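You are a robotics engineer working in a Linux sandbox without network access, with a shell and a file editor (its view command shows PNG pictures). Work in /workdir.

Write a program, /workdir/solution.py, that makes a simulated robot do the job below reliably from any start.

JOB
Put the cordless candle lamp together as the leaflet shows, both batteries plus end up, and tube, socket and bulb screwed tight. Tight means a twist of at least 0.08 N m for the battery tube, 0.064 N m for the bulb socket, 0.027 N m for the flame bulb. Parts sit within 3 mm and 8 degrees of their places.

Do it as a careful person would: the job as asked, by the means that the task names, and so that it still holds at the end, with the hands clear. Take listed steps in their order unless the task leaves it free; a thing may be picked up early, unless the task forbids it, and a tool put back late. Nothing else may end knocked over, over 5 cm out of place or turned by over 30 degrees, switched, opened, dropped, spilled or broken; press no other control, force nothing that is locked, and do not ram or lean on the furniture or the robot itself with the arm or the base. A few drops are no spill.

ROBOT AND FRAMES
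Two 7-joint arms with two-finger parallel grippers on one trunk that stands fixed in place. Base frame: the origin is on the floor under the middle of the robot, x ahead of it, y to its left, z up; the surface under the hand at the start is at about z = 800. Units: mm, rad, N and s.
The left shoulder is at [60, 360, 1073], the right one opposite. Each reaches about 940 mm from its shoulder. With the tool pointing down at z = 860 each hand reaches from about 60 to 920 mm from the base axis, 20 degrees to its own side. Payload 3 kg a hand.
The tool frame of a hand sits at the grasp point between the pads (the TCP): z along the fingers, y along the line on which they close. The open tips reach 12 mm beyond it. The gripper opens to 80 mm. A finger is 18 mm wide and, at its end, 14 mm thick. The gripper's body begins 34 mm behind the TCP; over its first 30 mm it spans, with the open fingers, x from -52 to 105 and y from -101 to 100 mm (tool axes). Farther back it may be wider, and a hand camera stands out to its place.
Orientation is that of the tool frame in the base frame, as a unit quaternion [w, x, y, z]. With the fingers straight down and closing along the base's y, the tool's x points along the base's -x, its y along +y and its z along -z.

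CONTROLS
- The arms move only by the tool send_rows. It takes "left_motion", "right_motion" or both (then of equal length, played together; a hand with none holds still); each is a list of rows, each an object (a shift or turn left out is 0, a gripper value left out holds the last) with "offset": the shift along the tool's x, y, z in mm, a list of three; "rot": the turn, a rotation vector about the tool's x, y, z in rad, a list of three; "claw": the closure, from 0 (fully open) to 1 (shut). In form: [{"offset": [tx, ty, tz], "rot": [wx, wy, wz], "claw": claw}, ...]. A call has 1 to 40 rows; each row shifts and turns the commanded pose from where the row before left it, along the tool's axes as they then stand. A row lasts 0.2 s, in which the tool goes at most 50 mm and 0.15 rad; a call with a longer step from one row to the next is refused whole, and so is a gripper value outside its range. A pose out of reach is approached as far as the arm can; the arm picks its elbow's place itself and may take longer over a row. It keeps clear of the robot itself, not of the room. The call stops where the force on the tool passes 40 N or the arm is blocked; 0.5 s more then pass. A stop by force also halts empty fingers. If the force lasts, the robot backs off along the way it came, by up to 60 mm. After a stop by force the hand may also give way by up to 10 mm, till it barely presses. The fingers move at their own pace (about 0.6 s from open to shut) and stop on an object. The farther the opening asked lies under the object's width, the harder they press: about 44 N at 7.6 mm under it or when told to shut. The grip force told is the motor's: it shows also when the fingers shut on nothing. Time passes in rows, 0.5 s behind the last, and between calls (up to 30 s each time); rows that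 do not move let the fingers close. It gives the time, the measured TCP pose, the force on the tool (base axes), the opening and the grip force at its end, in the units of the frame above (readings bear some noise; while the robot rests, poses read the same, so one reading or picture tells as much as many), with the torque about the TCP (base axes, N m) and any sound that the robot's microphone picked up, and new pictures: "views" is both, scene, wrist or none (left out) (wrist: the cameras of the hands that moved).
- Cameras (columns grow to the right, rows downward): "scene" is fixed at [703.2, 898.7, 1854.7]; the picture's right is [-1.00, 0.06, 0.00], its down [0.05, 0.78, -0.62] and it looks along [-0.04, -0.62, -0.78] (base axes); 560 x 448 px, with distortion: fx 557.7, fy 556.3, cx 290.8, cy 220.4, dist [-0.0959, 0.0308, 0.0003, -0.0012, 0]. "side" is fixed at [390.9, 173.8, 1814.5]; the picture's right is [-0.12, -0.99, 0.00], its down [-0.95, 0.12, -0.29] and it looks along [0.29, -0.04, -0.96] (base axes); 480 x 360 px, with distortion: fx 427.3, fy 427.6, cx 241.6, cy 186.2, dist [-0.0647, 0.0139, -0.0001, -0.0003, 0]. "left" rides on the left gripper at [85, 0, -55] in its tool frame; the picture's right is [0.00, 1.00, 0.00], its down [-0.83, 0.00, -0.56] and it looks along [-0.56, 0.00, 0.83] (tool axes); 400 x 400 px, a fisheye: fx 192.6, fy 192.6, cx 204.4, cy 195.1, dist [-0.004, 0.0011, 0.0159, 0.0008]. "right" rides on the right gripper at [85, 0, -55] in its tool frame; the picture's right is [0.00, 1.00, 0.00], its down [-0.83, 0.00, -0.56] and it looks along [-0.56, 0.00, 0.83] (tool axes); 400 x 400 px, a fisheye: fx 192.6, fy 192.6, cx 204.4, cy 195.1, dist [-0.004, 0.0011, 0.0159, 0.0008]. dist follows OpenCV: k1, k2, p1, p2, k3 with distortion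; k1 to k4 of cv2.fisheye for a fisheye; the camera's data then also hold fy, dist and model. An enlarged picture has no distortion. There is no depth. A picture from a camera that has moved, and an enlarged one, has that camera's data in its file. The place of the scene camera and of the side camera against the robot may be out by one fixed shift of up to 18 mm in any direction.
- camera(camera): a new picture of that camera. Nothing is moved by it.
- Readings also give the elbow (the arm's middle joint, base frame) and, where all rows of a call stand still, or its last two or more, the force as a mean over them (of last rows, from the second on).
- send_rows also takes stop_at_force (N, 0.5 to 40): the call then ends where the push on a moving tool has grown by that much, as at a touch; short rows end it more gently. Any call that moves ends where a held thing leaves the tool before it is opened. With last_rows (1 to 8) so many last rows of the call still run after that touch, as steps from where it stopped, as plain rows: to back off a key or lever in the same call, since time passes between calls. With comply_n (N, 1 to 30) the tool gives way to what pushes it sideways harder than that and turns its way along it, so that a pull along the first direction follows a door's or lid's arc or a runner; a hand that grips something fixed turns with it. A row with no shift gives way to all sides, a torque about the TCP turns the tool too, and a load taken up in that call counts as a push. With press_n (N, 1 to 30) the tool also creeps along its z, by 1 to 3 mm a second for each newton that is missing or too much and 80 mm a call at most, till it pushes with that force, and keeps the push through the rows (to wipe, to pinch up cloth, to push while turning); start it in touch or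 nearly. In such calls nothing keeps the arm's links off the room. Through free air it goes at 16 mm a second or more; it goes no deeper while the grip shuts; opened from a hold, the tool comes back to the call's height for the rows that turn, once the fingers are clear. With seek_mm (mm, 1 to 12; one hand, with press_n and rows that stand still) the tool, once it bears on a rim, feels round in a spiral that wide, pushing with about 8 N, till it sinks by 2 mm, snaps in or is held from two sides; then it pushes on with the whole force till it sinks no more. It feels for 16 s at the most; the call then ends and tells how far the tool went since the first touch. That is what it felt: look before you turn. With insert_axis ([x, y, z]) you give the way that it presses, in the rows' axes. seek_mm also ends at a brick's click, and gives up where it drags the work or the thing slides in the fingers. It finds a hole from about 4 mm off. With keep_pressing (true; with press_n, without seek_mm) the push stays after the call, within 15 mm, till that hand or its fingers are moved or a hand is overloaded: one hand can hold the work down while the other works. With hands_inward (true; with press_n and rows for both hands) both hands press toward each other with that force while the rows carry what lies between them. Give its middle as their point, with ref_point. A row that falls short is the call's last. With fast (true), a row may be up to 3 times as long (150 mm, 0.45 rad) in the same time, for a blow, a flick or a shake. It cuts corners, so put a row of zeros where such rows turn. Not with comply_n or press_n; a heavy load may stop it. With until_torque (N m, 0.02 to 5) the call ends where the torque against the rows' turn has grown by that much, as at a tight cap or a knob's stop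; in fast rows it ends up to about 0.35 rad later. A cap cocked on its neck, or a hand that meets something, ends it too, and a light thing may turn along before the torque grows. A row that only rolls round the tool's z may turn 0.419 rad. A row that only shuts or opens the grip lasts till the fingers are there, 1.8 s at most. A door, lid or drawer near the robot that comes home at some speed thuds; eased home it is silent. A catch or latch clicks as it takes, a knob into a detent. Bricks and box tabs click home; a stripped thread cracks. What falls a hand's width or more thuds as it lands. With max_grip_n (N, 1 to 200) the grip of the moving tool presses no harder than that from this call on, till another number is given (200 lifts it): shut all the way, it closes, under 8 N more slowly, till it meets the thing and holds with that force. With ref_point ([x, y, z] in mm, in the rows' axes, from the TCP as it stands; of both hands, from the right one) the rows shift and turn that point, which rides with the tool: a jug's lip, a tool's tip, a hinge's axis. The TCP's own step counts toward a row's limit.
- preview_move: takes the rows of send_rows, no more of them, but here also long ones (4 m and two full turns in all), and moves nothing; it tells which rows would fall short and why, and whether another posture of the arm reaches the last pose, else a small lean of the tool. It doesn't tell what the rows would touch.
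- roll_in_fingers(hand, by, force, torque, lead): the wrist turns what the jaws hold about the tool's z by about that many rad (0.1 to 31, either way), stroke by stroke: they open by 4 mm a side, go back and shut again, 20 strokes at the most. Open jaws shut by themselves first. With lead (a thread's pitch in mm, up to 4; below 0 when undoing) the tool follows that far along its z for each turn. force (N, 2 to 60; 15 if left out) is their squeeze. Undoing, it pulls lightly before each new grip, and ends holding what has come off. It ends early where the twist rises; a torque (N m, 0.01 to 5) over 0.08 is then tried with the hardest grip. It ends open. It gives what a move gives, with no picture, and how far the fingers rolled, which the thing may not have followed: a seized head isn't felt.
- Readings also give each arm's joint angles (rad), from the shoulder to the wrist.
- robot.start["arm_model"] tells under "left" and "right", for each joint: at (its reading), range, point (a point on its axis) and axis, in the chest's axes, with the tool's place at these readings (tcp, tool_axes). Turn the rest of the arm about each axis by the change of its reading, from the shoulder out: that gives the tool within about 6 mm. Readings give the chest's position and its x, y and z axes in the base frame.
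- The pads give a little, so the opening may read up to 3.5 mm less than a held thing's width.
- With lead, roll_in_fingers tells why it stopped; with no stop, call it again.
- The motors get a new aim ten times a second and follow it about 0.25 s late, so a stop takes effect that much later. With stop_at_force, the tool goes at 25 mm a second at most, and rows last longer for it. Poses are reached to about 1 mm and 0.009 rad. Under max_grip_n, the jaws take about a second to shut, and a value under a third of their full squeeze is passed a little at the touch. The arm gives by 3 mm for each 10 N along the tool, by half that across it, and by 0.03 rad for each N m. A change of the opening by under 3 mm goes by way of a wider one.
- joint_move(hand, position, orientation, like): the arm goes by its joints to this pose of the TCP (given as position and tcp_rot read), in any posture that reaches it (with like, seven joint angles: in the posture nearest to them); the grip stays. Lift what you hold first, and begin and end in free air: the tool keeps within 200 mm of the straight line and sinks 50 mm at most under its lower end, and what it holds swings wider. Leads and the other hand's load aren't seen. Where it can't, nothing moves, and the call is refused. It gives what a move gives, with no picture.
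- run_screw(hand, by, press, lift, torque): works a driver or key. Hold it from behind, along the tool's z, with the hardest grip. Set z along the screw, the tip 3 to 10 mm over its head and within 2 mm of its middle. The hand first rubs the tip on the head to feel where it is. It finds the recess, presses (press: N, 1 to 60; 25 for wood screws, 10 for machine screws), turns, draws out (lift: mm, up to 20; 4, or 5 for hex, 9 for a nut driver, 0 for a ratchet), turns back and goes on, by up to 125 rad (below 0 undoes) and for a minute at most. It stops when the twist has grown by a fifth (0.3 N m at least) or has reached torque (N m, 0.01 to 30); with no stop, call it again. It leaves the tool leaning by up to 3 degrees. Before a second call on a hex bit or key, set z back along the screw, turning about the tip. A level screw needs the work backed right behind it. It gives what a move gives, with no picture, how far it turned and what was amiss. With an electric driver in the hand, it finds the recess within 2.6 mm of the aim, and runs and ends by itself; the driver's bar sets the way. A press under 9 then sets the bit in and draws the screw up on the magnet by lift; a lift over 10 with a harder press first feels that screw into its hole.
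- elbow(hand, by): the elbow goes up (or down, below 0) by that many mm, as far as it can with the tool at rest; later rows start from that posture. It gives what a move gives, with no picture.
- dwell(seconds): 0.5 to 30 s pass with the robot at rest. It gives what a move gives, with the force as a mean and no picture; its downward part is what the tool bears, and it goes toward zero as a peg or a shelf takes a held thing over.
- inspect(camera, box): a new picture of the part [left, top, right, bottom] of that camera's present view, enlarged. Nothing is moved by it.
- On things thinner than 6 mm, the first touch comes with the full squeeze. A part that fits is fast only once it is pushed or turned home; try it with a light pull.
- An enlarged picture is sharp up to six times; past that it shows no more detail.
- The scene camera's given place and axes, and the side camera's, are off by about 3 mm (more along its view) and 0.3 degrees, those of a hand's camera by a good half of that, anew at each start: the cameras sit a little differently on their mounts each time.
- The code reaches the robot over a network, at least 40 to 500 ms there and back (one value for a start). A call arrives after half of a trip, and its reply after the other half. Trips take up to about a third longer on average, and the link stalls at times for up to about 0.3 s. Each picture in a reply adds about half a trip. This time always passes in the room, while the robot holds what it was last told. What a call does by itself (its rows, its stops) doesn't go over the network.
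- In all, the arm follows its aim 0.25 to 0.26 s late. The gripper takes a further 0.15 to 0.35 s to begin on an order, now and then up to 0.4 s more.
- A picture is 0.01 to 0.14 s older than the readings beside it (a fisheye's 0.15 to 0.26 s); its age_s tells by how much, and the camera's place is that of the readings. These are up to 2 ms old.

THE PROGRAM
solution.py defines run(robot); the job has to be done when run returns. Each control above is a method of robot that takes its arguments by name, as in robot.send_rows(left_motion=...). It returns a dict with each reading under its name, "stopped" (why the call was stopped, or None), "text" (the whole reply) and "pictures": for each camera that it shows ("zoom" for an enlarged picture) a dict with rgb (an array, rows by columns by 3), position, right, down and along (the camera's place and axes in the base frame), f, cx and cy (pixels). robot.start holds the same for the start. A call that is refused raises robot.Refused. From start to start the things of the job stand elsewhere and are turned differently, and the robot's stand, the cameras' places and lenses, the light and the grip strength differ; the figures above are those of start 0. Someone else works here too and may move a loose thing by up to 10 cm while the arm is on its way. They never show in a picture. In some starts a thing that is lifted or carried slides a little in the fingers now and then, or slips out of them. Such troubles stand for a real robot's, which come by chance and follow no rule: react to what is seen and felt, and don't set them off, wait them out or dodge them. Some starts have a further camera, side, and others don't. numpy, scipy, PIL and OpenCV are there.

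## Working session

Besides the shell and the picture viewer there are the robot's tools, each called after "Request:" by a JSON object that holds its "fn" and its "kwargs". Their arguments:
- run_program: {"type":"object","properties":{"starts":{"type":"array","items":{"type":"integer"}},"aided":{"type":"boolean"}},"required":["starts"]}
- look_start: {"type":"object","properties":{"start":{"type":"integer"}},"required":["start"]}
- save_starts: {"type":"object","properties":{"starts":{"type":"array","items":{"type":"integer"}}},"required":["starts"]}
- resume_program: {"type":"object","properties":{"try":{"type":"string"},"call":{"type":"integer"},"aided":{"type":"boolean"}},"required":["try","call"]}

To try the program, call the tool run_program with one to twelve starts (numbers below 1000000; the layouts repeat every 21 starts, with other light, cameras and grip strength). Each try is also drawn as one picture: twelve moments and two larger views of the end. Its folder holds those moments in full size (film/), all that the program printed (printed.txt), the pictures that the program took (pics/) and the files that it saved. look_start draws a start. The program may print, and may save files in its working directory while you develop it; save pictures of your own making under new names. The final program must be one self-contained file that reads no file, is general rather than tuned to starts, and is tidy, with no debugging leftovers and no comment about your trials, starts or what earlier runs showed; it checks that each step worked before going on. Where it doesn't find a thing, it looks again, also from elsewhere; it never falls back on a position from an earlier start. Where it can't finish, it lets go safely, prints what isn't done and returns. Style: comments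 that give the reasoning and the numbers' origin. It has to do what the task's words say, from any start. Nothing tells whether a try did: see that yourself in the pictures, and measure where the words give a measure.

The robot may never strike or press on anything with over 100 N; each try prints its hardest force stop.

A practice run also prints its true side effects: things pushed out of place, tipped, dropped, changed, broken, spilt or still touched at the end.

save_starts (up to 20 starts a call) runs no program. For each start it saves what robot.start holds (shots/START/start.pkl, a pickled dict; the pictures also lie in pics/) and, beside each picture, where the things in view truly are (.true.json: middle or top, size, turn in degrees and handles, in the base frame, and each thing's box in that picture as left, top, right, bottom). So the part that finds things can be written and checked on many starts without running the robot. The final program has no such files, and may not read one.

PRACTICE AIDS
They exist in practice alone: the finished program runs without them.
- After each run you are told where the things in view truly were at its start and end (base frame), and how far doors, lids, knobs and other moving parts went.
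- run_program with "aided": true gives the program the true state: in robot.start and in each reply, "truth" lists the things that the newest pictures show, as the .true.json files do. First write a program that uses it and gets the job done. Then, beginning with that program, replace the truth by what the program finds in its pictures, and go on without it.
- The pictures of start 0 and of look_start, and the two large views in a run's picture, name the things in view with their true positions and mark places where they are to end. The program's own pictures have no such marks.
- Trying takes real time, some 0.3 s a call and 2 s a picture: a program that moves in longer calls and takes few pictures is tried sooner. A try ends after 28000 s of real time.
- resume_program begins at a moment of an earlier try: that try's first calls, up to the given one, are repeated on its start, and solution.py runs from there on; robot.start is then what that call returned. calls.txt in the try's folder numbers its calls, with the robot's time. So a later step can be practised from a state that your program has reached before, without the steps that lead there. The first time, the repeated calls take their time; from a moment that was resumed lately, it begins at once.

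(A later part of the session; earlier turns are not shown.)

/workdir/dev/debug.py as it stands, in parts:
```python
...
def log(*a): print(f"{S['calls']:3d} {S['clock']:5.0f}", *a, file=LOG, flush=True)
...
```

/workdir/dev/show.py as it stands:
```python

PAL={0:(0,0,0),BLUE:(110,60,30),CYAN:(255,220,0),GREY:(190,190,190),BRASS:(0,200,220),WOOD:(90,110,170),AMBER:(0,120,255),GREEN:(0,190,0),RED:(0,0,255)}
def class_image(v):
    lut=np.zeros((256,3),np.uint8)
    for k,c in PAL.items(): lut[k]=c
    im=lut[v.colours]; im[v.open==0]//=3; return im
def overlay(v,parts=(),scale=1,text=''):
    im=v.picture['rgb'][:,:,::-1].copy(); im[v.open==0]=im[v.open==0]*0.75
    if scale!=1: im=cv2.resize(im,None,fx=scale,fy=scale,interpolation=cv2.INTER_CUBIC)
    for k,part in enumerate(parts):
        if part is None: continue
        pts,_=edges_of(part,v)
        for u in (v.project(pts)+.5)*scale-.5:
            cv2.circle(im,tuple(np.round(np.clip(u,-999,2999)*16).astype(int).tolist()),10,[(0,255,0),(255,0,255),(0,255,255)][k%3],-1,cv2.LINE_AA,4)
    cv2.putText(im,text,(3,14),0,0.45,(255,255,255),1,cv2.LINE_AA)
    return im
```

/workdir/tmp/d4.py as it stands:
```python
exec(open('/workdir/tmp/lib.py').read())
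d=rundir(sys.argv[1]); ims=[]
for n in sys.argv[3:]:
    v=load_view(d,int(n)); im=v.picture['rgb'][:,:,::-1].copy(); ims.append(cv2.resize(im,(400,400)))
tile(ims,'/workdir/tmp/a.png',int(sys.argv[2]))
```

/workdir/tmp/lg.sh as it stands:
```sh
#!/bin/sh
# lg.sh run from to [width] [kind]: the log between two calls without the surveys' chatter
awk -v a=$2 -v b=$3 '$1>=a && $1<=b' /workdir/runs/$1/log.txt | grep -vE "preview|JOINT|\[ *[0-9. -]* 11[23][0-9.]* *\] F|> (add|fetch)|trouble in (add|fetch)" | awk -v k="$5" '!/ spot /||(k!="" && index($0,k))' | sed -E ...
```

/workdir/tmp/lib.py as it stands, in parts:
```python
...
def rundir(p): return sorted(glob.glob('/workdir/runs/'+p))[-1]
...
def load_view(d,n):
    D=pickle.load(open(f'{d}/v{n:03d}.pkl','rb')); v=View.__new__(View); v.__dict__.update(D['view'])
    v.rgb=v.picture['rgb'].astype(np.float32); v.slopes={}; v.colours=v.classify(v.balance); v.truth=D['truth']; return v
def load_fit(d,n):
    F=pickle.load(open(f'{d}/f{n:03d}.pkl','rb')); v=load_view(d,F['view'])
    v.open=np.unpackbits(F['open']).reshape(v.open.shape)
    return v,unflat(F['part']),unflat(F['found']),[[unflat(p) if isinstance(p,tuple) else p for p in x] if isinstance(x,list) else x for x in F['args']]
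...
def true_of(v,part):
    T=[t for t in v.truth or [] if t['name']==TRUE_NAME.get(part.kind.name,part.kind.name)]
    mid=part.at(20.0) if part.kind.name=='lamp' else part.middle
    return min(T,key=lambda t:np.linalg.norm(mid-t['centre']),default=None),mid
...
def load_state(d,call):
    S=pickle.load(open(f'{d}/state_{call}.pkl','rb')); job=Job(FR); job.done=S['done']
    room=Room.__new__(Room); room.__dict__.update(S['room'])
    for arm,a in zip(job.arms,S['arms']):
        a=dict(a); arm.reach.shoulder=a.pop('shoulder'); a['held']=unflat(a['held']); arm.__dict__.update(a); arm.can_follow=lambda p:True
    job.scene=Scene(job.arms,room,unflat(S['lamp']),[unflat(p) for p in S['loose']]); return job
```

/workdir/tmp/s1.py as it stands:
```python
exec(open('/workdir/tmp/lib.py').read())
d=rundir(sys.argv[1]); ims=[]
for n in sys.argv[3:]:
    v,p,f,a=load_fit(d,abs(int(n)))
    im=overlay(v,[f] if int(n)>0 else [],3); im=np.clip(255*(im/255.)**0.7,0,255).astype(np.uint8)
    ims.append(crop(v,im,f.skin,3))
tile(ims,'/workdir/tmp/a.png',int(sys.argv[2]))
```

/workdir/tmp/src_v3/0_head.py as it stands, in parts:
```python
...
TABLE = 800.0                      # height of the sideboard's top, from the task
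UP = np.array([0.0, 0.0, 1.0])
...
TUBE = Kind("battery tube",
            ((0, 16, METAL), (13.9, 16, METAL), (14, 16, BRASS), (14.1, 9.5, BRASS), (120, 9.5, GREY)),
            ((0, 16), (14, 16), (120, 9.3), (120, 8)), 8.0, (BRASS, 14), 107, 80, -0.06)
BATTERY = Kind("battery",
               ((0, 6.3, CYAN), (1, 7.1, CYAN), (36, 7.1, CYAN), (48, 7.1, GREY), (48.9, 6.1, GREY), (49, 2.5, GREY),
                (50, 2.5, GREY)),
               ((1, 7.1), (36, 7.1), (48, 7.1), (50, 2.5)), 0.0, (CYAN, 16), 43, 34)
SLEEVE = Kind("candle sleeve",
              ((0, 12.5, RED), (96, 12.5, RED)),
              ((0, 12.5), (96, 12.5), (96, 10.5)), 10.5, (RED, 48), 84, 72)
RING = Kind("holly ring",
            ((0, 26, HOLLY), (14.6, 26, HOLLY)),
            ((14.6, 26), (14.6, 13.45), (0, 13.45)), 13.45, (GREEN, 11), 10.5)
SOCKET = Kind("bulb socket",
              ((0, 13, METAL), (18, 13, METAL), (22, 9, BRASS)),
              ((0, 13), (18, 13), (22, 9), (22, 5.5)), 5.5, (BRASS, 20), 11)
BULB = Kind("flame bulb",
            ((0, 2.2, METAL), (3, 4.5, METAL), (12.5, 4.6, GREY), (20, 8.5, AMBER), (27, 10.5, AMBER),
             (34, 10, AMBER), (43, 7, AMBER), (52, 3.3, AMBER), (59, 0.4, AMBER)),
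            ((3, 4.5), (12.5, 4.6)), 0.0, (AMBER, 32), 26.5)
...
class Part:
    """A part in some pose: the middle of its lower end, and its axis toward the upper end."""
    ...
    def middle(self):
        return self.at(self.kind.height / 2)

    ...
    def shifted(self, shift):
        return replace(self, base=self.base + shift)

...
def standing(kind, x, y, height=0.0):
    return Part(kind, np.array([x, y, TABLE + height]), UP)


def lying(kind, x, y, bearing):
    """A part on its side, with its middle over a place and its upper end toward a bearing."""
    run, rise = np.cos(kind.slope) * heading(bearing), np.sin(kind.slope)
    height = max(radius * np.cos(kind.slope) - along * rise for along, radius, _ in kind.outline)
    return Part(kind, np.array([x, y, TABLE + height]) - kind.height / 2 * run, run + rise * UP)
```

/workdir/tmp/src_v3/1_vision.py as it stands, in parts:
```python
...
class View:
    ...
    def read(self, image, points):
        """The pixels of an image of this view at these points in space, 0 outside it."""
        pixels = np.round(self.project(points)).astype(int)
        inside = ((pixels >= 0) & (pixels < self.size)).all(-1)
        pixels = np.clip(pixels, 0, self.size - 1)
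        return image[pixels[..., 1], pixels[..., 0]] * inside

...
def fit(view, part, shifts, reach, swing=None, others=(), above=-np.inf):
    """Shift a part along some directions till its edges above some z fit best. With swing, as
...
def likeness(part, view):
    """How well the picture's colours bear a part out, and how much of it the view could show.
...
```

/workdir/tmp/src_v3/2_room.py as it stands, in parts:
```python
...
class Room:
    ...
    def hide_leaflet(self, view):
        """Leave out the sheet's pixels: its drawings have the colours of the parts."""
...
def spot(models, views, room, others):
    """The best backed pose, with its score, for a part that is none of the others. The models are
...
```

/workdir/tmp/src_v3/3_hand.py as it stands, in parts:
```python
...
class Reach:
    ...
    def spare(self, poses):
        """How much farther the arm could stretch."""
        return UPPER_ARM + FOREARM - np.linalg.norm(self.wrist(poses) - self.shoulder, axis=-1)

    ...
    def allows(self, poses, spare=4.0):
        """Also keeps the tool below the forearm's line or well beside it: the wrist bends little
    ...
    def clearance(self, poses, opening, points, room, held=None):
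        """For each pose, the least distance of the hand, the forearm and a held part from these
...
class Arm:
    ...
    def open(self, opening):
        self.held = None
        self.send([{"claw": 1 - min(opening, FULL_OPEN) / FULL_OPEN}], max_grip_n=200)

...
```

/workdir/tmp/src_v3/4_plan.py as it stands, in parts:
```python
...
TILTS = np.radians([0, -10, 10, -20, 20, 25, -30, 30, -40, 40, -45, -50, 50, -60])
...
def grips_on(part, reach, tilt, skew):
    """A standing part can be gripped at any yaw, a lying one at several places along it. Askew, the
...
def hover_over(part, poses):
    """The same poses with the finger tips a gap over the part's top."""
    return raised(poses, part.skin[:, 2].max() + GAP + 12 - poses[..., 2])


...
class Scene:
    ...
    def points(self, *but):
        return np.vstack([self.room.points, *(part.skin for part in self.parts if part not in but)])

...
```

Request:
{"fn": "run_program", "kwargs": {"starts": [133,141,134,130,132,135], "aided": true}}

```text
start 133: the program ran to its end; ended at 575 s after 275 calls; force stops 0; side effects: none; picture: runs/034_start133/film.png
truly, at the start (base frame, mm): weighted lamp foot middle [810.0, -84.0, 820.0], turned 115.0 degrees; battery middle [709.0, -246.0, 825.0], turned -114.0 degrees; battery middle [667.0, -31.0, 825.0], turned -77.0 degrees; candle sleeve middle [907.0, -116.0, 848.0], turned 17.0 degrees; holly ring middle [707.0, 43.0, 808.0], turned 12.0 degrees; battery tube middle [869.0, -213.0, 860.0], turned -43.0 degrees; bulb socket middle [755.0, 113.0, 811.0], turned 96.0 degrees; flame bulb middle [680.0, -285.0, 829.0], turned -154.0 degrees; leaflet middle [920.0, 234.0, 933.0], turned -90.0 degrees; drilled parts block middle [780.0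, -300.0, 810.0], turned -90.0 degrees
truly, at the end (base frame, mm): weighted lamp foot middle [768.0, -112.0, 820.0], turned -44.0 degrees; battery middle [769.0, -112.0, 923.0], turned -110.0 degrees; battery middle [768.0, -112.0, 873.0], turned -112.0 degrees; candle sleeve middle [768.0, -111.0, 892.0], turned -85.0 degrees; holly ring middle [768.0, -111.0, 852.0], turned -36.0 degrees; battery tube middle [768.0, -112.0, 890.0], turned -174.0 degrees; bulb socket middle [768.0, -112.0, 954.0], turned -15.0 degrees; flame bulb middle [768.0, -112.0, 984.0], turned -160.0 degrees
truly, parts that move: top wrapping sideboard drawer slides from 0 (shut) to 308 (open) mm: 0 at the start, 0 to 0 on the way, 0 at the end; right wrapping sideboard door turns from 0 (shut) to 108 (open) degrees: 0 at the start, 0 to 0 on the way, 0 at the end; middle wrapping sideboard drawer slides from 0 (shut) to 308 (open) mm: 0 at the start, 0 to 0 on the way, 0 at the end
Step 7, attempt 1: the bulb socket left the fingers.
The lamp is together.
robot time 575 s, calls 275, real 662 s

start 141: the program ran to its end; ended at 813 s after 359 calls; force stops 0; side effects: none; picture: runs/034_start141/film.png
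truly, at the start (base frame, mm): weighted lamp foot middle [625.0, -90.0, 820.0], turned -174.0 degrees; battery middle [801.0, -314.0, 825.0], turned 17.0 degrees; battery middle [716.0, -61.0, 825.0], turned -36.0 degrees; candle sleeve middle [752.0, -337.0, 848.0], turned -174.0 degrees; holly ring middle [594.0, 164.0, 808.0], turned -160.0 degrees; battery tube middle [743.0, -198.0, 860.0], turned 55.0 degrees; bulb socket middle [668.0, 27.0, 811.0], turned -65.0 degrees; flame bulb middle [816.0, -457.0, 829.0], turned -58.0 degrees; drilled parts block middle [680.0, -350.0, 810.0], turned -90.0 degrees; leaflet middle [829.0, 180.0, 933.0], turned -90.0 degrees
truly, at the end (base frame, mm): weighted lamp foot middle [630.0, -93.0, 820.0], turned 174.0 degrees; battery middle [630.0, -93.0, 923.0], turned 40.0 degrees; battery middle [630.0, -92.0, 873.0], turned -15.0 degrees; candle sleeve middle [629.0, -93.0, 892.0], turned -161.0 degrees; holly ring middle [629.0, -93.0, 852.0], turned -178.0 degrees; battery tube middle [630.0, -93.0, 890.0], turned 45.0 degrees; bulb socket middle [552.0, -89.0, 813.0], turned 70.0 degrees; flame bulb middle [816.0, -457.0, 829.0], turned -58.0 degrees; drilled parts block middle [680.0, -350.0, 810.0], turned -90.0 degrees; tissue box middle [729.0, 551.0, 836.0], turned -72.0 degrees
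truly, parts that move: top wrapping sideboard drawer slides from 0 (shut) to 308 (open) mm: 0 at the start, 0 to 0 on the way, 0 at the end; middle wrapping sideboard drawer slides from 0 (shut) to 308 (open) mm: 0 at the start, 0 to 0 on the way, 0 at the end; right wrapping sideboard door turns from 0 (shut) to 108 (open) degrees: 0 at the start, 0 to 0 on the way, 0 at the end
Step 7, attempt 1: the bulb socket left the fingers.
Step 7, attempt 2: the bulb socket is not where it was.
Step 7, attempt 3: the bulb socket is not where it was.
Step 7, attempt 4: the bulb socket is not where it was.
Step 7, attempt 5: the fingers shut to 29 mm on the bulb socket.
Step 7, attempt 6: the bulb socket is not where it was.
Step 7, attempt 7: the bulb socket is not where it was.
Step 7, attempt 8: the fingers shut to 28 mm on the bulb socket.
Step 7, attempt 9: the bulb socket is not where it was.
Not done: bulb socket, flame bulb.
robot time 813 s, calls 359, real 894 s

start 134: the program ran to its end; ended at 811 s after 384 calls; force stops 0; side effects: lamp socket on the floor; picture: runs/034_start134/film.png
truly, at the start (base frame, mm): weighted lamp foot middle [666.0, 190.0, 820.0], turned 109.0 degrees; battery middle [640.0, -273.0, 825.0], turned 1.0 degrees; battery middle [832.0, -403.0, 825.0], turned -54.0 degrees; candle sleeve middle [734.0, -130.0, 848.0], turned -22.0 degrees; holly ring middle [633.0, 2.0, 808.0], turned 136.0 degrees; battery tube middle [801.0, -154.0, 860.0], turned 170.0 degrees; bulb socket middle [731.0, -58.0, 811.0], turned 173.0 degrees; flame bulb middle [896.0, -165.0, 829.0], turned -177.0 degrees; drilled parts block middle [730.0, -350.0, 810.0], turned -90.0 degrees; leaflet middle [889.0, 170.0, 933.0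], turned -90.0 degrees; tissue box middle [779.0, 551.0, 836.0], turned -72.0 degrees; top wrapping sideboard drawer middle [724.0, 200.0, 630.0], slid to 0.0 (shut 0.0, open 308.0)
truly, at the end (base frame, mm): weighted lamp foot middle [657.0, -106.0, 820.0], turned 105.0 degrees; battery middle [658.0, -106.0, 873.0], turned 19.0 degrees; battery middle [657.0, -107.0, 923.0], turned -40.0 degrees; candle sleeve middle [657.0, -107.0, 892.0], turned 26.0 degrees; holly ring middle [656.0, -106.0, 852.0], turned 142.0 degrees; battery tube middle [657.0, -106.0, 890.0], turned -174.0 degrees; bulb socket middle [567.0, -265.0, 13.0], turned -56.0 degrees; flame bulb middle [896.0, -165.0, 829.0], turned -177.0 degrees; drilled parts block middle [730.0, -350.0, 810.0], turned -90.0 degrees
truly, parts that move: top wrapping sideboard drawer slides from 0 (shut) to 308 (open) mm: 0 at the start, 0 to 0 on the way, 0 at the end; middle wrapping sideboard drawer slides from 0 (shut) to 308 (open) mm: 0 at the start, 0 to 0 on the way, 0 at the end; right wrapping sideboard door turns from 0 (shut) to 108 (open) degrees: 0 at the start, 0 to 0 on the way, 0 at the end
Step 2, attempt 1: the foot is not where it was.
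Step 7, attempt 1: the bulb socket left the fingers.
Step 7, attempt 2: the bulb socket is not to be seen on the lamp.
Step 7, attempt 3: the bulb socket is not to be seen on the lamp.
Step 7, attempt 4: the bulb socket is not where it was.
Step 7, attempt 5: the bulb socket is not to be seen on the lamp.
Step 7, attempt 6: the bulb socket is not to be seen on the lamp.
Step 7, attempt 7: the bulb socket is not where it was.
Step 7, attempt 8: the bulb socket is not to be seen on the lamp.
Step 7, attempt 9: the bulb socket is not to be seen on the lamp.
Not done: bulb socket, flame bulb.
robot time 811 s, calls 384, real 1028 s

start 130: the program ran to its end; ended at 519 s after 266 calls; force stops 0; side effects: none; picture: runs/034_start130/film.png
truly, at the start (base frame, mm): weighted lamp foot middle [607.0, -9.0, 820.0], turned 171.0 degrees; battery middle [693.0, -164.0, 825.0], turned -8.0 degrees; battery middle [568.0, -209.0, 825.0], turned -63.0 degrees; candle sleeve middle [645.0, -126.0, 848.0], turned 120.0 degrees; holly ring middle [725.0, -42.0, 808.0], turned -116.0 degrees; battery tube middle [851.0, -250.0, 860.0], turned 152.0 degrees; bulb socket middle [644.0, 299.0, 811.0], turned -10.0 degrees; flame bulb middle [838.0, -164.0, 829.0], turned -108.0 degrees; drilled parts block middle [680.0, -300.0, 810.0], turned -90.0 degrees; leaflet middle [811.0, 247.0, 933.0], turned -90.0 degrees
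truly, at the end (base frame, mm): weighted lamp foot middle [610.0, -9.0, 820.0], turned 170.0 degrees; battery middle [610.0, -9.0, 923.0], turned 70.0 degrees; battery middle [610.0, -9.0, 873.0], turned -53.0 degrees; candle sleeve middle [611.0, -9.0, 892.0], turned 123.0 degrees; holly ring middle [610.0, -9.0, 852.0], turned -124.0 degrees; battery tube middle [610.0, -9.0, 890.0], turned -154.0 degrees; bulb socket middle [610.0, -9.0, 954.0], turned -75.0 degrees; flame bulb middle [610.0, -9.0, 984.0], turned -163.0 degrees; drilled parts block middle [680.0, -300.0, 810.0], turned -90.0 degrees; tissue box middle [729.0, 602.0, 836.0], turned -72.0 degrees
truly, parts that move: top wrapping sideboard drawer slides from 0 (shut) to 308 (open) mm: 0 at the start, 0 to 0 on the way, 0 at the end; right wrapping sideboard door turns from 0 (shut) to 108 (open) degrees: 0 at the start, 0 to 0 on the way, 0 at the end; middle wrapping sideboard drawer slides from 0 (shut) to 308 (open) mm: 0 at the start, 0 to 0 on the way, 0 at the end
Step 7, attempt 1: the bulb socket left the fingers.
The lamp is together.
robot time 519 s, calls 266, real 681 s

start 132: the program ran to its end; ended at 733 s after 363 calls; force stops 0; side effects: none; picture: runs/034_start132/film.png
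truly, at the start (base frame, mm): weighted lamp foot middle [735.0, -35.0, 820.0], turned -103.0 degrees; battery middle [704.0, -122.0, 825.0], turned 40.0 degrees; battery middle [589.0, -131.0, 825.0], turned 53.0 degrees; candle sleeve middle [898.0, -271.0, 848.0], turned 92.0 degrees; holly ring middle [614.0, 38.0, 808.0], turned -36.0 degrees; battery tube middle [772.0, -159.0, 860.0], turned 86.0 degrees; bulb socket middle [598.0, 272.0, 811.0], turned 169.0 degrees; flame bulb middle [619.0, -319.0, 829.0], turned 161.0 degrees; drilled parts block middle [680.0, -250.0, 810.0], turned -90.0 degrees; leaflet middle [823.0, 269.0, 933.0], turned -93.0 degrees
truly, at the end (base frame, mm): weighted lamp foot middle [683.0, -36.0, 820.0], turned -105.0 degrees; battery middle [684.0, -36.0, 923.0], turned 41.0 degrees; battery middle [684.0, -36.0, 873.0], turned 73.0 degrees; candle sleeve middle [683.0, -36.0, 892.0], turned 144.0 degrees; holly ring middle [683.0, -36.0, 852.0], turned -28.0 degrees; battery tube middle [683.0, -36.0, 890.0], turned 100.0 degrees; bulb socket middle [680.0, -199.0, 831.0], turned -171.0 degrees; flame bulb middle [619.0, -319.0, 829.0], turned 161.0 degrees
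truly, parts that move: top wrapping sideboard drawer slides from 0 (shut) to 308 (open) mm: 0 at the start, 0 to 0 on the way, 0 at the end; right wrapping sideboard door turns from 0 (shut) to 108 (open) degrees: 0 at the start, 0 to 0 on the way, 0 at the end; middle wrapping sideboard drawer slides from 0 (shut) to 308 (open) mm: 0 at the start, 0 to 0 on the way, 0 at the end
Step 7, attempt 1: the bulb socket left the fingers.
Step 7, attempt 2: the bulb socket is not to be seen on the lamp.
Step 7, attempt 3: the bulb socket is not to be seen on the lamp.
Step 7, attempt 4: the bulb socket is not to be seen on the lamp.
Step 7, attempt 5: the bulb socket is not to be seen on the lamp.
Step 7, attempt 6: the bulb socket is not to be seen on the lamp.
Step 7, attempt 7: the bulb socket is not to be seen on the lamp.
Step 7, attempt 8: the bulb socket is not to be seen on the lamp.
Step 7, attempt 9: the bulb socket is not to be seen on the lamp.
Not done: bulb socket, flame bulb.
robot time 733 s, calls 363, real 892 s

start 135: the program ran to its end; ended at 665 s after 327 calls; force stops 0; side effects: none; picture: runs/034_start135/film.png
truly, at the start (base frame, mm): weighted lamp foot middle [833.0, -352.0, 820.0], turned -174.0 degrees; battery middle [562.0, -230.0, 825.0], turned 27.0 degrees; battery middle [568.0, -157.0, 825.0], turned -176.0 degrees; candle sleeve middle [585.0, -352.0, 848.0], turned -76.0 degrees; holly ring middle [677.0, -27.0, 808.0], turned -70.0 degrees; battery tube middle [745.0, -129.0, 860.0], turned -25.0 degrees; bulb socket middle [575.0, 118.0, 811.0], turned 106.0 degrees; flame bulb middle [830.0, -233.0, 829.0], turned -112.0 degrees; leaflet middle [829.0, 170.0, 933.0], turned -91.0 degrees;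 drilled parts block middle [680.0, -350.0, 810.0], turned -90.0 degrees
truly, at the end (base frame, mm): weighted lamp foot middle [789.0, -360.0, 820.0], turned -146.0 degrees; candle sleeve middle [790.0, -359.0, 892.0], turned -79.0 degrees; holly ring middle [789.0, -359.0, 852.0], turned -58.0 degrees; battery tube middle [789.0, -360.0, 890.0], turned -45.0 degrees; bulb socket middle [933.0, -336.0, 813.0], turned 54.0 degrees; flame bulb middle [830.0, -233.0, 829.0], turned -112.0 degrees; drilled parts block middle [680.0, -350.0, 810.0], turned -90.0 degrees; tissue box middle [729.0, 552.0, 836.0], turned -72.0 degrees
truly, parts that move: top wrapping sideboard drawer slides from 0 (shut) to 308 (open) mm: 0 at the start, 0 to 0 on the way, 0 at the end; right wrapping sideboard door turns from 0 (shut) to 108 (open) degrees: 0 at the start, 0 to 0 on the way, 0 at the end; middle wrapping sideboard drawer slides from 0 (shut) to 308 (open) mm: 0 at the start, 0 to 0 on the way, 0 at the end
Step 7, attempt 1: the bulb socket left the fingers.
Step 7, attempt 2: there is no way to bring the bulb socket to the lamp.
Step 7, attempt 3: there is no way to bring the bulb socket to the lamp.
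Step 7, attempt 4: there is no way to bring the bulb socket to the lamp.
Step 7, attempt 5: there is no way to bring the bulb socket to the lamp.
Step 7, attempt 6: there is no way to bring the bulb socket to the lamp.
Step 7, attempt 7: there is no way to bring the bulb socket to the lamp.
Step 7, attempt 8: there is no way to bring the bulb socket to the lamp.
Step 7, attempt 9: there is no way to bring the bulb socket to the lamp.
Not done: bulb socket, flame bulb.
robot time 665 s, calls 327, real 777 s
```

```bash
cd /workdir && export OMP_NUM_THREADS=1; for s in 141 132 135; do n=$(grep SABOTAGE runs/034_start$s/log.txt | awk '{print $1}'); echo == $s; tmp/lg.sh 034_start$s $n $((n+45)) 200 socket; done
```

```text
== 141
153 319 SABOTAGE drop bulb socket 17 20
154 324 . r n=20 [635.6 -69. 979.7] F [-0.6 -0.4 0. ] w 37.7 sw -0.17 [heard: thud]
155 325 . r n=1 [635.6 -68.9 979.8] F [ 0.3 -1.2 0.8] w 0.2 sw -0.17 
155 325 ! trouble in insert the bulb socket left the fingers
155 325 > survey
173 350 spot bulb socket in v33+7 0.71 [551.7 -86.9 800. ] [0.0, 0.0, 1.0] err [-1.3 1.1 -2. ] tilt 0/90
173 350 > pick_up left bulb socket cost 53 [551.67, -86.88, 814.0, -0.0, -0.0, -0.73] -> None
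175 375 . l n=18 {views: wrist} [ 553.4 -86. 1002.5] F [ 0.4 0.8 -0.2] w 45.3 sw 0.15 
176 378 . l n=9 [551.9 -87.2 848.7] F [-0.1 0.9 -0.5] w 45.3 sw 0.18 
177 378 #32 v42 fit2 bulb socket moved [ 3.1 -3.6 0. ] s=0.26 like=0.41/1.00 err [ 1.8 -2.4 -2. ] tilt 0/90 local [-4.4 -0. 48.9] 0.2
177 378 ! trouble in pick_up the bulb socket is not where it was
177 378 > survey
197 408 spot bulb socket in v43+7 0.72 [552.3 -88. 800. ] [0.0, 0.0, 1.0] err [-0.7 -0. -2. ] tilt 0/90
197 408 > pick_up left bulb socket cost 57 [551.25, -88.01, 815.73, -0.01, -0.35, -0.03] -> None
== 132
169 327 SABOTAGE drop bulb socket 22 25
170 333 . l n=25 [686.2 -62.5 981.2] F [ 0. 1.2 -0.4] w 37.4 sw 0.21 [heard: thud]
171 334 . l n=1 [686.2 -62.5 981.2] F [-0.1 0.1 -0.2] w 0.1 sw 0.21 
171 334 ! trouble in insert the bulb socket left the fingers
171 334 > survey
191 361 spot bulb socket in v37+7 0.00
191 361 spot bulb socket in v37+7 0.00
191 361 > take_on_lamp bulb socket 
195 384 . r n=21 [683.9 -36.2 991.6] F [-0.5 -0.1 -0.2] w 46.0 sw -0.17 
196 384 #36 v45 fit2 lamp moved [ 0.1 -0.7 0. ] s=0.46 like=0.43/1.00 err [ 0.4 -0.5 0. ] tilt 0/0 local [ 0.4 -0.7 191.6] -0.0
196 384 #37 v45 fit1 bulb socket moved [ 0. 0. -5.9] s=0.20 like=0.05/1.00 err [ 3.4 162.5 123.1] tilt 0/180 local [ 0.4 0.2 48.5] -0.0
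196 384 ! trouble in take_on_lamp the bulb socket is not to be seen on the lamp
196 384 > survey
214 405 spot bulb socket in v46+7 0.00
214 405 spot bulb socket in v46+7 0.00
214 405 > take_on_lamp bulb socket 
== 135
163 312 SABOTAGE drop bulb socket 24 27
164 319 . r n=27 [ 806.4 -340.6 984.6] F [-0.2 -0.3 0. ] w 36.9 sw -0.18 [heard: thud]
165 320 . r n=1 [ 806.5 -340.6 984.4] F [-0.1 0.2 0.3] w 0.2 sw -0.18 
165 320 ! trouble in insert the bulb socket left the fingers
165 320 > survey
183 341 spot bulb socket in v37+7 0.81 [ 937.2 -338.1 800. ] [0.0, 0.0, 1.0] err [ 4.2 -2.1 -2. ] tilt 0/97
183 341 > survey
203 385 spot bulb socket in v45+7 0.82 [ 935.4 -336.9 800. ] [0.0, 0.0, 1.0] err [ 2.4 -0.9 -2. ] tilt 0/97
203 385 > survey
```

```bash
cd /workdir && export OMP_NUM_THREADS=1; grep -E "fit2s? bulb socket" runs/034_start141/log.txt runs/034_start133/log.txt runs/034_start130/log.txt| cut -c1-190; python tmp/s1.py 034_start141 4 -$(grep -E "fit2s? bulb socket" runs/034_start141/log.txt | grep -oE "#[0-9]+" | tr -d '#' | tail -8 | tr '\n' ' ' | sed 's/ \([0-9]\)/ -\1/g')
```

```text
runs/034_start141/log.txt:149   313 #31 v32 fit2 bulb socket moved [-0.   0.2  0. ] s=0.56 like=0.92/1.00 err [ 0.3 -0.4  0. ] tilt 0/0 local [-0.6 -0.4 48. ] -0.2
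runs/034_start141/log.txt:177   378 #32 v42 fit2 bulb socket moved [ 3.1 -3.6  0. ] s=0.26 like=0.41/1.00 err [ 1.8 -2.4 -2. ] tilt 0/90 local [-4.4 -0.  48.9] 0.2
runs/034_start141/log.txt:201   435 #33 v52 fit2 bulb socket moved [ 4.4 -0.7  0. ] s=0.21 like=0.19/1.00 err [ 3.7 -0.8 -2. ] tilt 0/90 local [12.5  0.4 48. ] 19.8
runs/034_start141/log.txt:227   493 #34 v62 fit2 bulb socket moved [ 3.6 -2.   0. ] s=0.26 like=0.43/1.00 err [ 1.8 -2.  -2. ] tilt 0/90 local [-4.6  2.1 48.9] -0.1
runs/034_start141/log.txt:251   552 #35 v72 fit2 bulb socket moved [-4.8  3.   0. ] s=0.30 like=0.55/1.00 err [-6.2  3.4 -2. ] tilt 0/90 local [-5.   2.1 47.4] 0.1
runs/034_start141/log.txt:278   622 #36 v82 fit2 bulb socket moved [ 4.3 -1.4  0. ] s=0.25 like=0.14/1.00 err [ 3.8 -0.1 -2. ] tilt 0/90 local [ 5.  -1.6 49.9] 10.2
runs/034_start141/log.txt:304   683 #37 v92 fit2 bulb socket moved [ 5.5 -1.   0. ] s=0.25 like=0.21/1.00 err [ 3.6  0.  -2. ] tilt 0/90 local [ 4.5 -0.7 49.8] 10.0
runs/034_start141/log.txt:326   736 #38 v102 fit2 bulb socket moved [-5.   3.6  0. ] s=0.30 like=0.55/1.00 err [-5.9  3.8 -2. ] tilt 0/90 local [-5.1  0.1 49.4] -0.1
runs/034_start141/log.txt:357   805 #39 v112 fit2 bulb socket moved [-2.   0.4  0. ] s=0.26 like=0.50/1.00 err [-3.5  0.7 -2. ] tilt 0/90 local [-1.9 -2.  48.3] -0.1
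runs/034_start133/log.txt:163   335 #37 v37 fit2 bulb socket moved [-0.1  0.4  0. ] s=0.52 like=0.87/1.00 err [-0.7 -0.3  0. ] tilt 0/0 local [-17.4   0.9  47.1] -20.1
runs/034_start133/log.txt:194   404 #38 v47 fit2 bulb socket moved [-0.4  0.8  0. ] s=0.50 like=0.85/1.00 err [-0.   0.5  0. ] tilt 0/0 local [-16.   -1.4  46.5] -20.0
runs/034_start130/log.txt:150   290 #33 v33 fit2 bulb socket moved [ 0.3 -0.   0. ] s=0.59 like=0.84/1.00 err [ 0.5 -0.2  0. ] tilt 0/0 local [ 1.3 -0.7 49.2] 0.1
runs/034_start130/log.txt:181   344 #34 v43 fit2 bulb socket moved [0.6 0.2 0. ] s=0.61 like=0.83/1.00 err [-0.2 -0.7  0. ] tilt 0/0 local [-0.   0.2 49.5] -0.1
```

View /workdir/tmp/a.png

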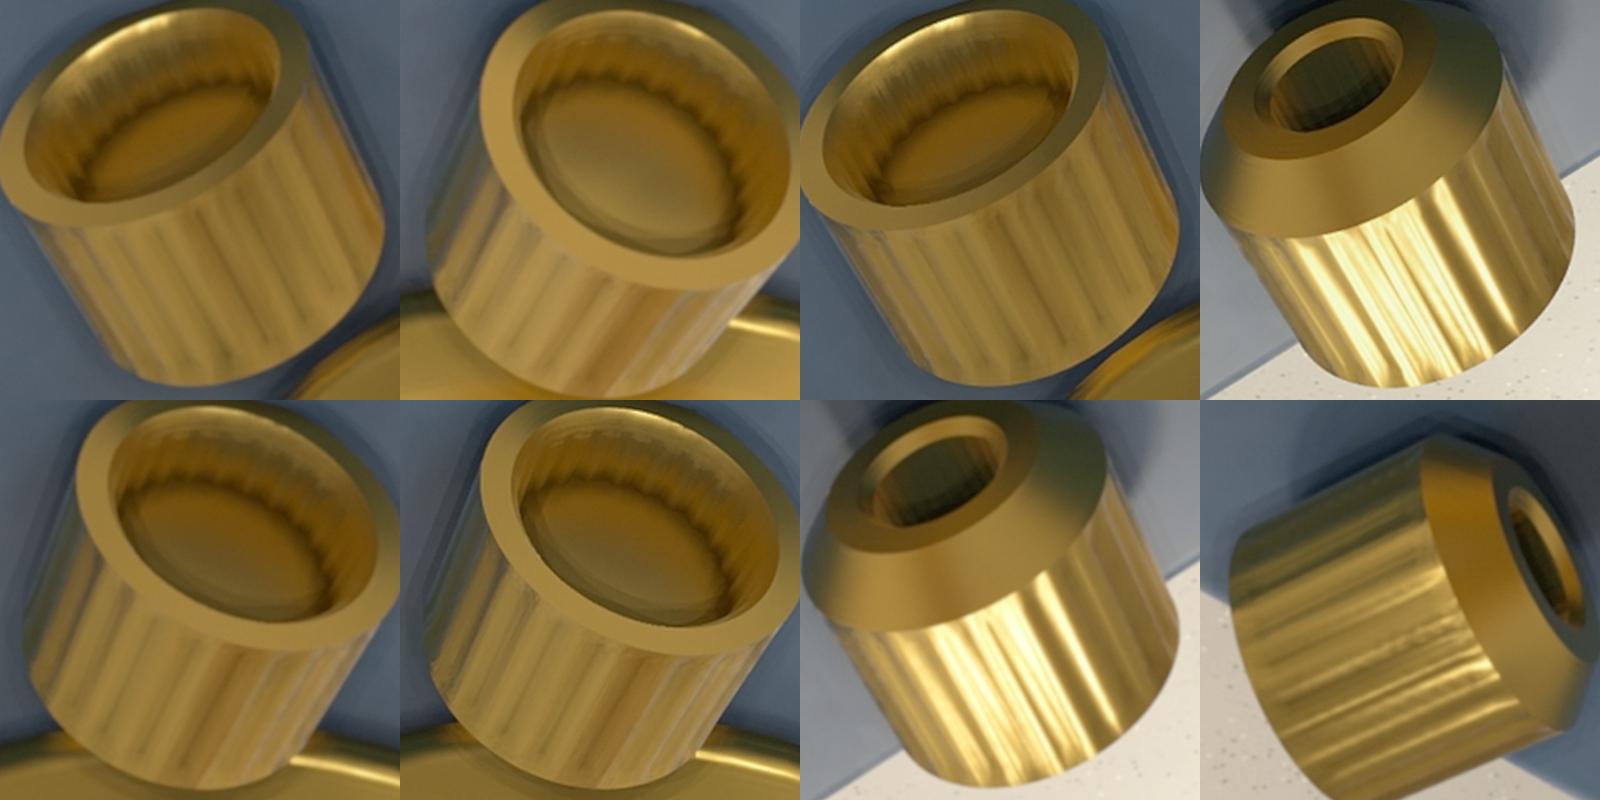

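```bash
cd /workdir && cat tmp/st_pin.py; python tmp/st_pin.py 2>&1 | tail -30; ls runs | cut -c1-3 | uniq -c | tr '\n' ' '; for r in 026 027 028 030 031 032; do ls runs/${r}_*/log.txt 2>/dev/null | wc -l; done; du -sh runs; df -h /workdir | tail -1
```

```text
import sys,glob,re,numpy as np
rows=[]
for d in sorted(glob.glob('/workdir/runs/0*/')):
    n=int(d.split('/')[-2][:3])
    if n<17: continue
    try: L=open(d+'log.txt').read().splitlines()
    except: continue
    for l in L:
        m=re.search(r'#(\d+) v(\d+) fit2s? (.*?) moved \[(.*?)\] s=([\d.]+) like=([-\d.]+)/([\d.]+) (?:err \[(.*?)\])?',l)
        if m:
            e=np.linalg.norm([float(x) for x in m[8].split()][:2]) if m[8] else -1
            rows.append((d.split('/')[-2],m[1],m[3],float(m[5]),float(m[6]),float(m[7]),e))
print(len(rows))
for r in sorted(rows,key=lambda r:r[3]):
    if r[3]<0.36 or r[4]<0.3 or r[6]>2.5: print(r[0],r[1],r[2],r[3],r[4],r[5],round(r[6],1))
027_start57 26 lamp 0.06 -0.26 0.54 8.5
034_start134 1 foot 0.08 -0.1 1.0 46.9
027_start52 28 candle sleeve 0.09 0.27 1.0 73.5
034_start134 41 bulb socket 0.11 0.06 1.0 281.0
026_start54 27 candle sleeve 0.12 -0.15 1.0 96.4
034_start134 46 bulb socket 0.13 0.06 1.0 376.0
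028_start52 27 lamp 0.18 0.31 0.71 11.4
034_start141 33 bulb socket 0.21 0.19 1.0 3.8
028_start52 24 lamp 0.23 0.64 0.6 0.7
027_start52 2 battery tube 0.25 0.54 1.0 13.1
027_start58 6 battery tube 0.25 0.74 0.99 103.8
034_start141 36 bulb socket 0.25 0.14 1.0 3.8
034_start141 37 bulb socket 0.25 0.21 1.0 3.6
034_start141 32 bulb socket 0.26 0.41 1.0 3.0
034_start141 34 bulb socket 0.26 0.43 1.0 2.7
034_start141 39 bulb socket 0.26 0.5 1.0 3.6
034_start141 35 bulb socket 0.3 0.55 1.0 7.1
034_start141 38 bulb socket 0.3 0.55 1.0 7.0
027_start57 23 candle sleeve 0.32 0.59 1.0 1.6
030_start102 30 holly ring 0.34 0.91 1.0 1.1
029_start92 27 holly ring 0.35 0.82 1.0 0.6
031_start109 27 holly ring 0.35 0.89 1.0 1.0
034_start130 27 holly ring 0.35 0.89 1.0 0.6
028_start59 12 battery 0.37 0.26 1.0 2.6
028_start59 24 battery 0.44 0.17 1.0 1.6
028_start52 19 battery 0.48 0.26 1.0 0.9
028_start59 23 battery 0.49 0.14 1.0 1.2
028_start52 16 battery 0.5 0.21 1.0 0.9
028_start54 20 battery 0.5 0.29 1.0 0.5
024_start44 25 battery 0.51 0.26 1.0 0.2
      1 002       1 003       1 004       1 005       1 006       1 007       1 008       1 009       1 010       1 011       1 012      12 013       1 014      10 015       4 016       3 017       6 018       2 019      12 020       1 021       1 022       1 023       4 024       4 025       4 026       4 027       4 028      10 029      10 030      10 031      10 032      12 033       6 034 4
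4
4
10
10
0
8.6G	runs
/dev/vda        252G   10G   72G  13% /
```

```bash
cd /workdir && grep -hE "tilt [0-9]+/([6-9][0-9]|1[0-9][0-9])" runs/0[123]*/log.txt | grep -E "fit2" | awk '{print $5,$6,$7}' | sort | uniq -c; grep -lE "fit2s" runs/0[123]*/log.txt | tr '\n' ' '
```

```text
      8 fit2 bulb socket
     45 fit2s battery moved
     14 fit2s battery tube
      2 fit2s bulb socket
     13 fit2s candle sleeve
     19 fit2s flame bulb
runs/024_start42/log.txt runs/024_start44/log.txt runs/024_start46/log.txt runs/024_start47/log.txt runs/025_start44/log.txt runs/025_start48/log.txt runs/026_start48/log.txt runs/026_start52/log.txt runs/026_start54/log.txt runs/027_start52/log.txt runs/027_start54/log.txt runs/027_start57/log.txt runs/027_start58/log.txt runs/028_start52/log.txt runs/028_start54/log.txt runs/028_start59/log.txt runs/028_start60/log.txt runs/034_start134/log.txt 
```

```bash
cd /workdir && export OMP_NUM_THREADS=1 OPENBLAS_NUM_THREADS=1; cat > tmp/t_way.py <<'E'
exec(open('/workdir/tmp/lib.py').read())
import re
d=rundir('034_start141')
for r in (9.5,10,10.5):
  K=replace(SOCKET,rims=SOCKET.rims+((0,r),))
  for n in (32,33,35,36,39):
    v,p,f,a=load_fit(d,n); t0=time.time()
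    x,y=p.middle[:2]
    ways=[standing(K,x,y),Part(K,np.array([x,y,TABLE+22]),-UP)]+[lying(K,x,y,k*np.pi/8) for k in range(16)]
    R=[fit(v,w,np.eye(3)[:2],8,None if abs(w.axis[2])>.9 else (UP,11,0.3),a[3]) for w in ways]
    o=np.argsort([-s for _,s in R]); T,_=true_of(v,p)
    print(r,n,[f'{i}:{R[i][1]:.2f}/{likeness(R[i][0],v)[0]:.2f}' for i in o[:5]],'st',round(R[0][1],2),R[o[0]][0].middle-T['centre'],np.degrees(R[o[0]][0].bearing).round(),f'{time.time()-t0:.1f}s')
E
python tmp/t_way.py
```

```text
9.5 32 ['17:0.48/0.67', '2:0.48/0.68', '16:0.48/0.68', '9:0.44/0.51', '8:0.44/0.51'] st 0.26 [-0.3 -0.1  0. ] -19.0 5.3s
9.5 33 ['2:0.50/0.51', '17:0.50/0.50', '16:0.50/0.50', '9:0.43/0.53', '8:0.43/0.53'] st 0.21 [-0.9  0.1  0. ] -20.0 5.1s
9.5 35 ['16:0.55/0.75', '2:0.55/0.75', '17:0.55/0.76', '10:0.49/0.90', '8:0.49/0.90'] st 0.3 [ 0. -0.  0.] -20.0 5.1s
9.5 36 ['16:0.47/0.50', '2:0.47/0.50', '17:0.47/0.50', '8:0.41/0.44', '9:0.41/0.44'] st 0.25 [-0.2  0.4  0. ] -20.0 5.1s
9.5 39 ['16:0.53/0.68', '17:0.53/0.68', '2:0.53/0.68', '9:0.40/0.52', '10:0.40/0.53'] st 0.26 [-0.4  0.   0. ] -20.0 4.7s
10 32 ['17:0.48/0.69', '16:0.48/0.69', '2:0.48/0.69', '9:0.44/0.51', '8:0.44/0.51'] st 0.26 [-0.2 -0.2  0. ] -20.0 5.0s
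10 33 ['16:0.51/0.50', '2:0.51/0.50', '17:0.50/0.50', '9:0.43/0.53', '8:0.43/0.53'] st 0.21 [-0.6  0.1  0. ] -19.0 5.5s
10 35 ['16:0.55/0.75', '2:0.55/0.75', '17:0.55/0.76', '8:0.48/0.90', '9:0.48/0.90'] st 0.3 [ 0. -0.  0.] -20.0 5.0s
10 36 ['17:0.49/0.49', '2:0.49/0.49', '16:0.49/0.49', '8:0.41/0.44', '9:0.41/0.44'] st 0.25 [0.  0.3 0. ] -19.0 5.1s
10 39 ['16:0.53/0.68', '17:0.53/0.68', '2:0.53/0.68', '10:0.39/0.52', '9:0.39/0.52'] st 0.26 [-0.4  0.   0. ] -20.0 4.6s
10.5 32 ['2:0.57/0.68', '17:0.57/0.68', '16:0.57/0.68', '9:0.44/0.51', '8:0.44/0.51'] st 0.26 [-0.4 -0.1  0. ] -20.0 5.3s
10.5 33 ['16:0.61/0.51', '2:0.61/0.51', '17:0.61/0.51', '9:0.43/0.53', '8:0.43/0.53'] st 0.21 [-0.9  0.2  0. ] -19.0 5.0s
10.5 35 ['16:0.55/0.75', '2:0.55/0.75', '17:0.55/0.76', '9:0.47/0.90', '8:0.46/0.90'] st 0.3 [ 0. -0.  0.] -20.0 5.9s
10.5 36 ['16:0.57/0.50', '2:0.57/0.50', '17:0.57/0.50', '8:0.41/0.44', '9:0.41/0.44'] st 0.25 [-0.3  0.4  0. ] -20.0 5.9s
10.5 39 ['16:0.53/0.68', '17:0.53/0.68', '2:0.53/0.68', '10:0.39/0.51', '9:0.39/0.50'] st 0.26 [-0.4  0.   0. ] -20.0 5.9s
```

```bash
cd /workdir && export OMP_NUM_THREADS=1 OPENBLAS_NUM_THREADS=1; ls runs/034_start135/state*; cat > tmp/t_135.py <<'E'
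exec(open('/workdir/tmp/lib.py').read())
d=rundir('034_start135'); job=load_state(d,sys.argv[1]); sc=job.scene
print(sc.room.front,sc.room.back,sc.lamp.base,[(p.kind.name,p.base) for p in sc.loose])
p=[p for p in sc.loose if p.kind is SOCKET][0]
for part in (p,standing(SOCKET,925,-336),standing(SOCKET,915,-336),lying(SOCKET,933,-336,0),lying(SOCKET,933,-336,1.57),lying(SOCKET,933,-336,3.14)):
  print(part.base,part.axis)
  for t in TILTS[[0,3,6,8,10,11,13]]:
    arm=job.arms[0]; poses=grips_on(part,arm.reach,t,0)
    if not len(poses): continue
    hv=hover_over(part,poses); ok=arm.reach.allows(poses)&arm.reach.allows(hv)
    cl=arm.reach.clearance(poses,46,sc.points(p),sc.room)
    print('  ',round(np.degrees(t)),ok.sum(),arm.reach.spare(poses).max().round(),cl.max().round(1),cl[ok].max(initial=-99).round(1),end=';')
  print()
E
python tmp/t_135.py $(ls runs/034_start135/state* | sed 's/.*state_//; s/.pkl//' | sort -n | tail -1)
```

```text
runs/034_start135/state_117.pkl
runs/034_start135/state_136.pkl
runs/034_start135/state_155.pkl
runs/034_start135/state_183.pkl
runs/034_start135/state_203.pkl
runs/034_start135/state_223.pkl
runs/034_start135/state_243.pkl
runs/034_start135/state_264.pkl
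runs/034_start135/state_284.pkl
runs/034_start135/state_304.pkl
runs/034_start135/state_325.pkl
runs/034_start135/state_37.pkl
runs/034_start135/state_77.pkl
runs/034_start135/state_97.pkl
532.0 946.0 [ 789.  -359.5  800. ] [('flame bulb', array([ 829.3, -231.8,  800. ])), ('bulb socket', array([ 935.1, -338.1,  800. ]))]
[ 935.1 -338.1  800. ] [0. 0. 1.]
   0 0 -70.0 -47.7 -99.0;   -20 0 -7.0 -71.5 -99.0;   -30 3 15.0 -58.9 -59.9;   -40 5 29.0 -41.6 -41.6;   -45 4 33.0 -31.7 -34.9;   -50 2 34.0 -21.6 -29.0;   -60 2 34.0 -24.2 -37.8;
[ 925. -336.  800.] [0. 0. 1.]
   0 0 -60.0 -37.7 -99.0;   -20 0 3.0 -61.5 -99.0;   -30 5 25.0 -48.9 -48.9;   -40 6 39.0 -31.5 -31.5;   -45 4 42.0 -27.0 -27.0;   -50 3 44.0 -11.6 -23.7;   -60 2 44.0 -24.2 -32.7;
[ 915. -336.  800.] [0. 0. 1.]
   0 0 -50.0 -27.7 -99.0;   -20 3 12.0 -51.5 -56.1;   -30 5 34.0 -38.9 -38.9;   -40 6 48.0 -21.5 -21.5;   -45 3 52.0 -11.7 -17.7;   -50 3 53.0 -2.0 -21.9;   -60 2 53.0 -24.0 -30.1;
[ 922. -336.  813.] [1. 0. 0.]
   0 0 -68.0 -49.0 -99.0;   -20 0 -5.0 -73.9 -99.0;   -30 1 17.0 -57.6 -57.6;   -40 1 31.0 -39.2 -39.2;   -45 0 35.0 -29.4 -99.0;   -50 0 36.0 -19.3 -99.0;   -60 0 32.0 -39.6 -99.0;
[ 933. -347.  813.] [0. 1. 0.]
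   0 0 -68.0 -90.0 -99.0;   -20 0 -69.0 -90.0 -99.0;   -30 0 -73.0 -90.0 -99.0;   -40 0 -78.0 -90.0 -99.0;   -45 0 -81.0 -90.0 -99.0;   -50 0 -85.0 -90.0 -99.0;   -60 0 -93.0 -90.0 -99.0;
[ 944. -336.  813.] [-1.  0.  0.]
   0 0 -68.0 -49.0 -99.0;   -20 0 -5.0 -73.9 -99.0;   -30 1 17.0 -57.7 -57.7;   -40 1 31.0 -39.3 -39.3;   -45 0 35.0 -29.5 -99.0;   -50 0 36.0 -19.3 -99.0;   -60 0 32.0 -39.7 -99.0;
```

```bash
cd /workdir && export OMP_NUM_THREADS=1 OPENBLAS_NUM_THREADS=1; cat > tmp/t_blk.py <<'E'
exec(open('/workdir/tmp/lib.py').read())
import re
class B:
    def __init__(s,room): s.room=room
    def holds(s,p,m): return any((np.abs((p-mid)@ax[:,:2])-half).max(-1)<0 for mid,half,ax in s.room.boxes[:9])
for d in sorted(glob.glob('/workdir/runs/'+sys.argv[1])):
    L=open(d+'/log.txt').read(); vs=sorted({int(x) for x in re.findall(r'in v(\d+)\+7',L)})
    st=sorted(int(f.split('_')[-1][:-4]) for f in glob.glob(d+'/state_*'))
    room=load_state(d,st[0]).scene.room
    for v0 in vs[-1:] if len(sys.argv)<3 else vs[1:4]:
        views=[load_view(d,v0+k) for k in range(8)]
        for v in views: room.hide_leaflet(v)
        out=[]
        for kind in (TUBE,BATTERY,SLEEVE,RING,SOCKET,BULB):
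            r=[spot([standing(kind,0,0,20)],views,B(room),[])]
            if kind.topples: r.append(spot([lying(kind,0,0,a).shifted(20*UP) for a in np.arange(16)*np.pi/8],views,B(room),[]))
            out.append('/'.join(f'{s:.2f}' for s,_ in r))
        print(d[-12:],v0,*out,flush=True)
E
(python tmp/t_blk.py '03[01]*' > tmp/o.txt &  python tmp/t_blk.py '034_start132' x;  python tmp/t_blk.py '02[89]*' 2>&1 | tail -14; wait; cat tmp/o.txt); python tmp/d4.py 034_start132 2 37 38
```

```text
034_start132 37 0.10/0.17 0.00/0.00 0.02/0.01 0.00 0.16/0.33 0.08/0.16
034_start132 46 0.11/0.17 0.00/0.00 0.00/0.00 0.00 0.14/0.36 0.11/0.23
034_start132 55 0.10/0.19 0.00/0.00 0.00/0.00 0.00 0.20/0.36 0.08/0.22
Traceback (most recent call last):
  File "/workdir/tmp/t_blk.py", line 9, in <module>
    room=load_state(d,st[0]).scene.room
                      ~~^^^
IndexError: list index out of range
030_start100 1 0.00/0.00 0.00/0.00 0.04/0.03 0.00 0.00/0.00 0.08/0.16
030_start101 1 0.00/0.00 0.00/0.00 0.06/0.02 0.00 0.33/1.00 0.08/0.16
030_start102 11 0.52/0.86 0.00/0.00 0.00/0.00 0.00 0.56/0.97 0.11/0.15Traceback (most recent call last):
  File "/workdir/tmp/t_blk.py", line 9, in <module>
    room=load_state(d,st[0]).scene.room
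                      ~~^^^
IndexError: list index out of range
```

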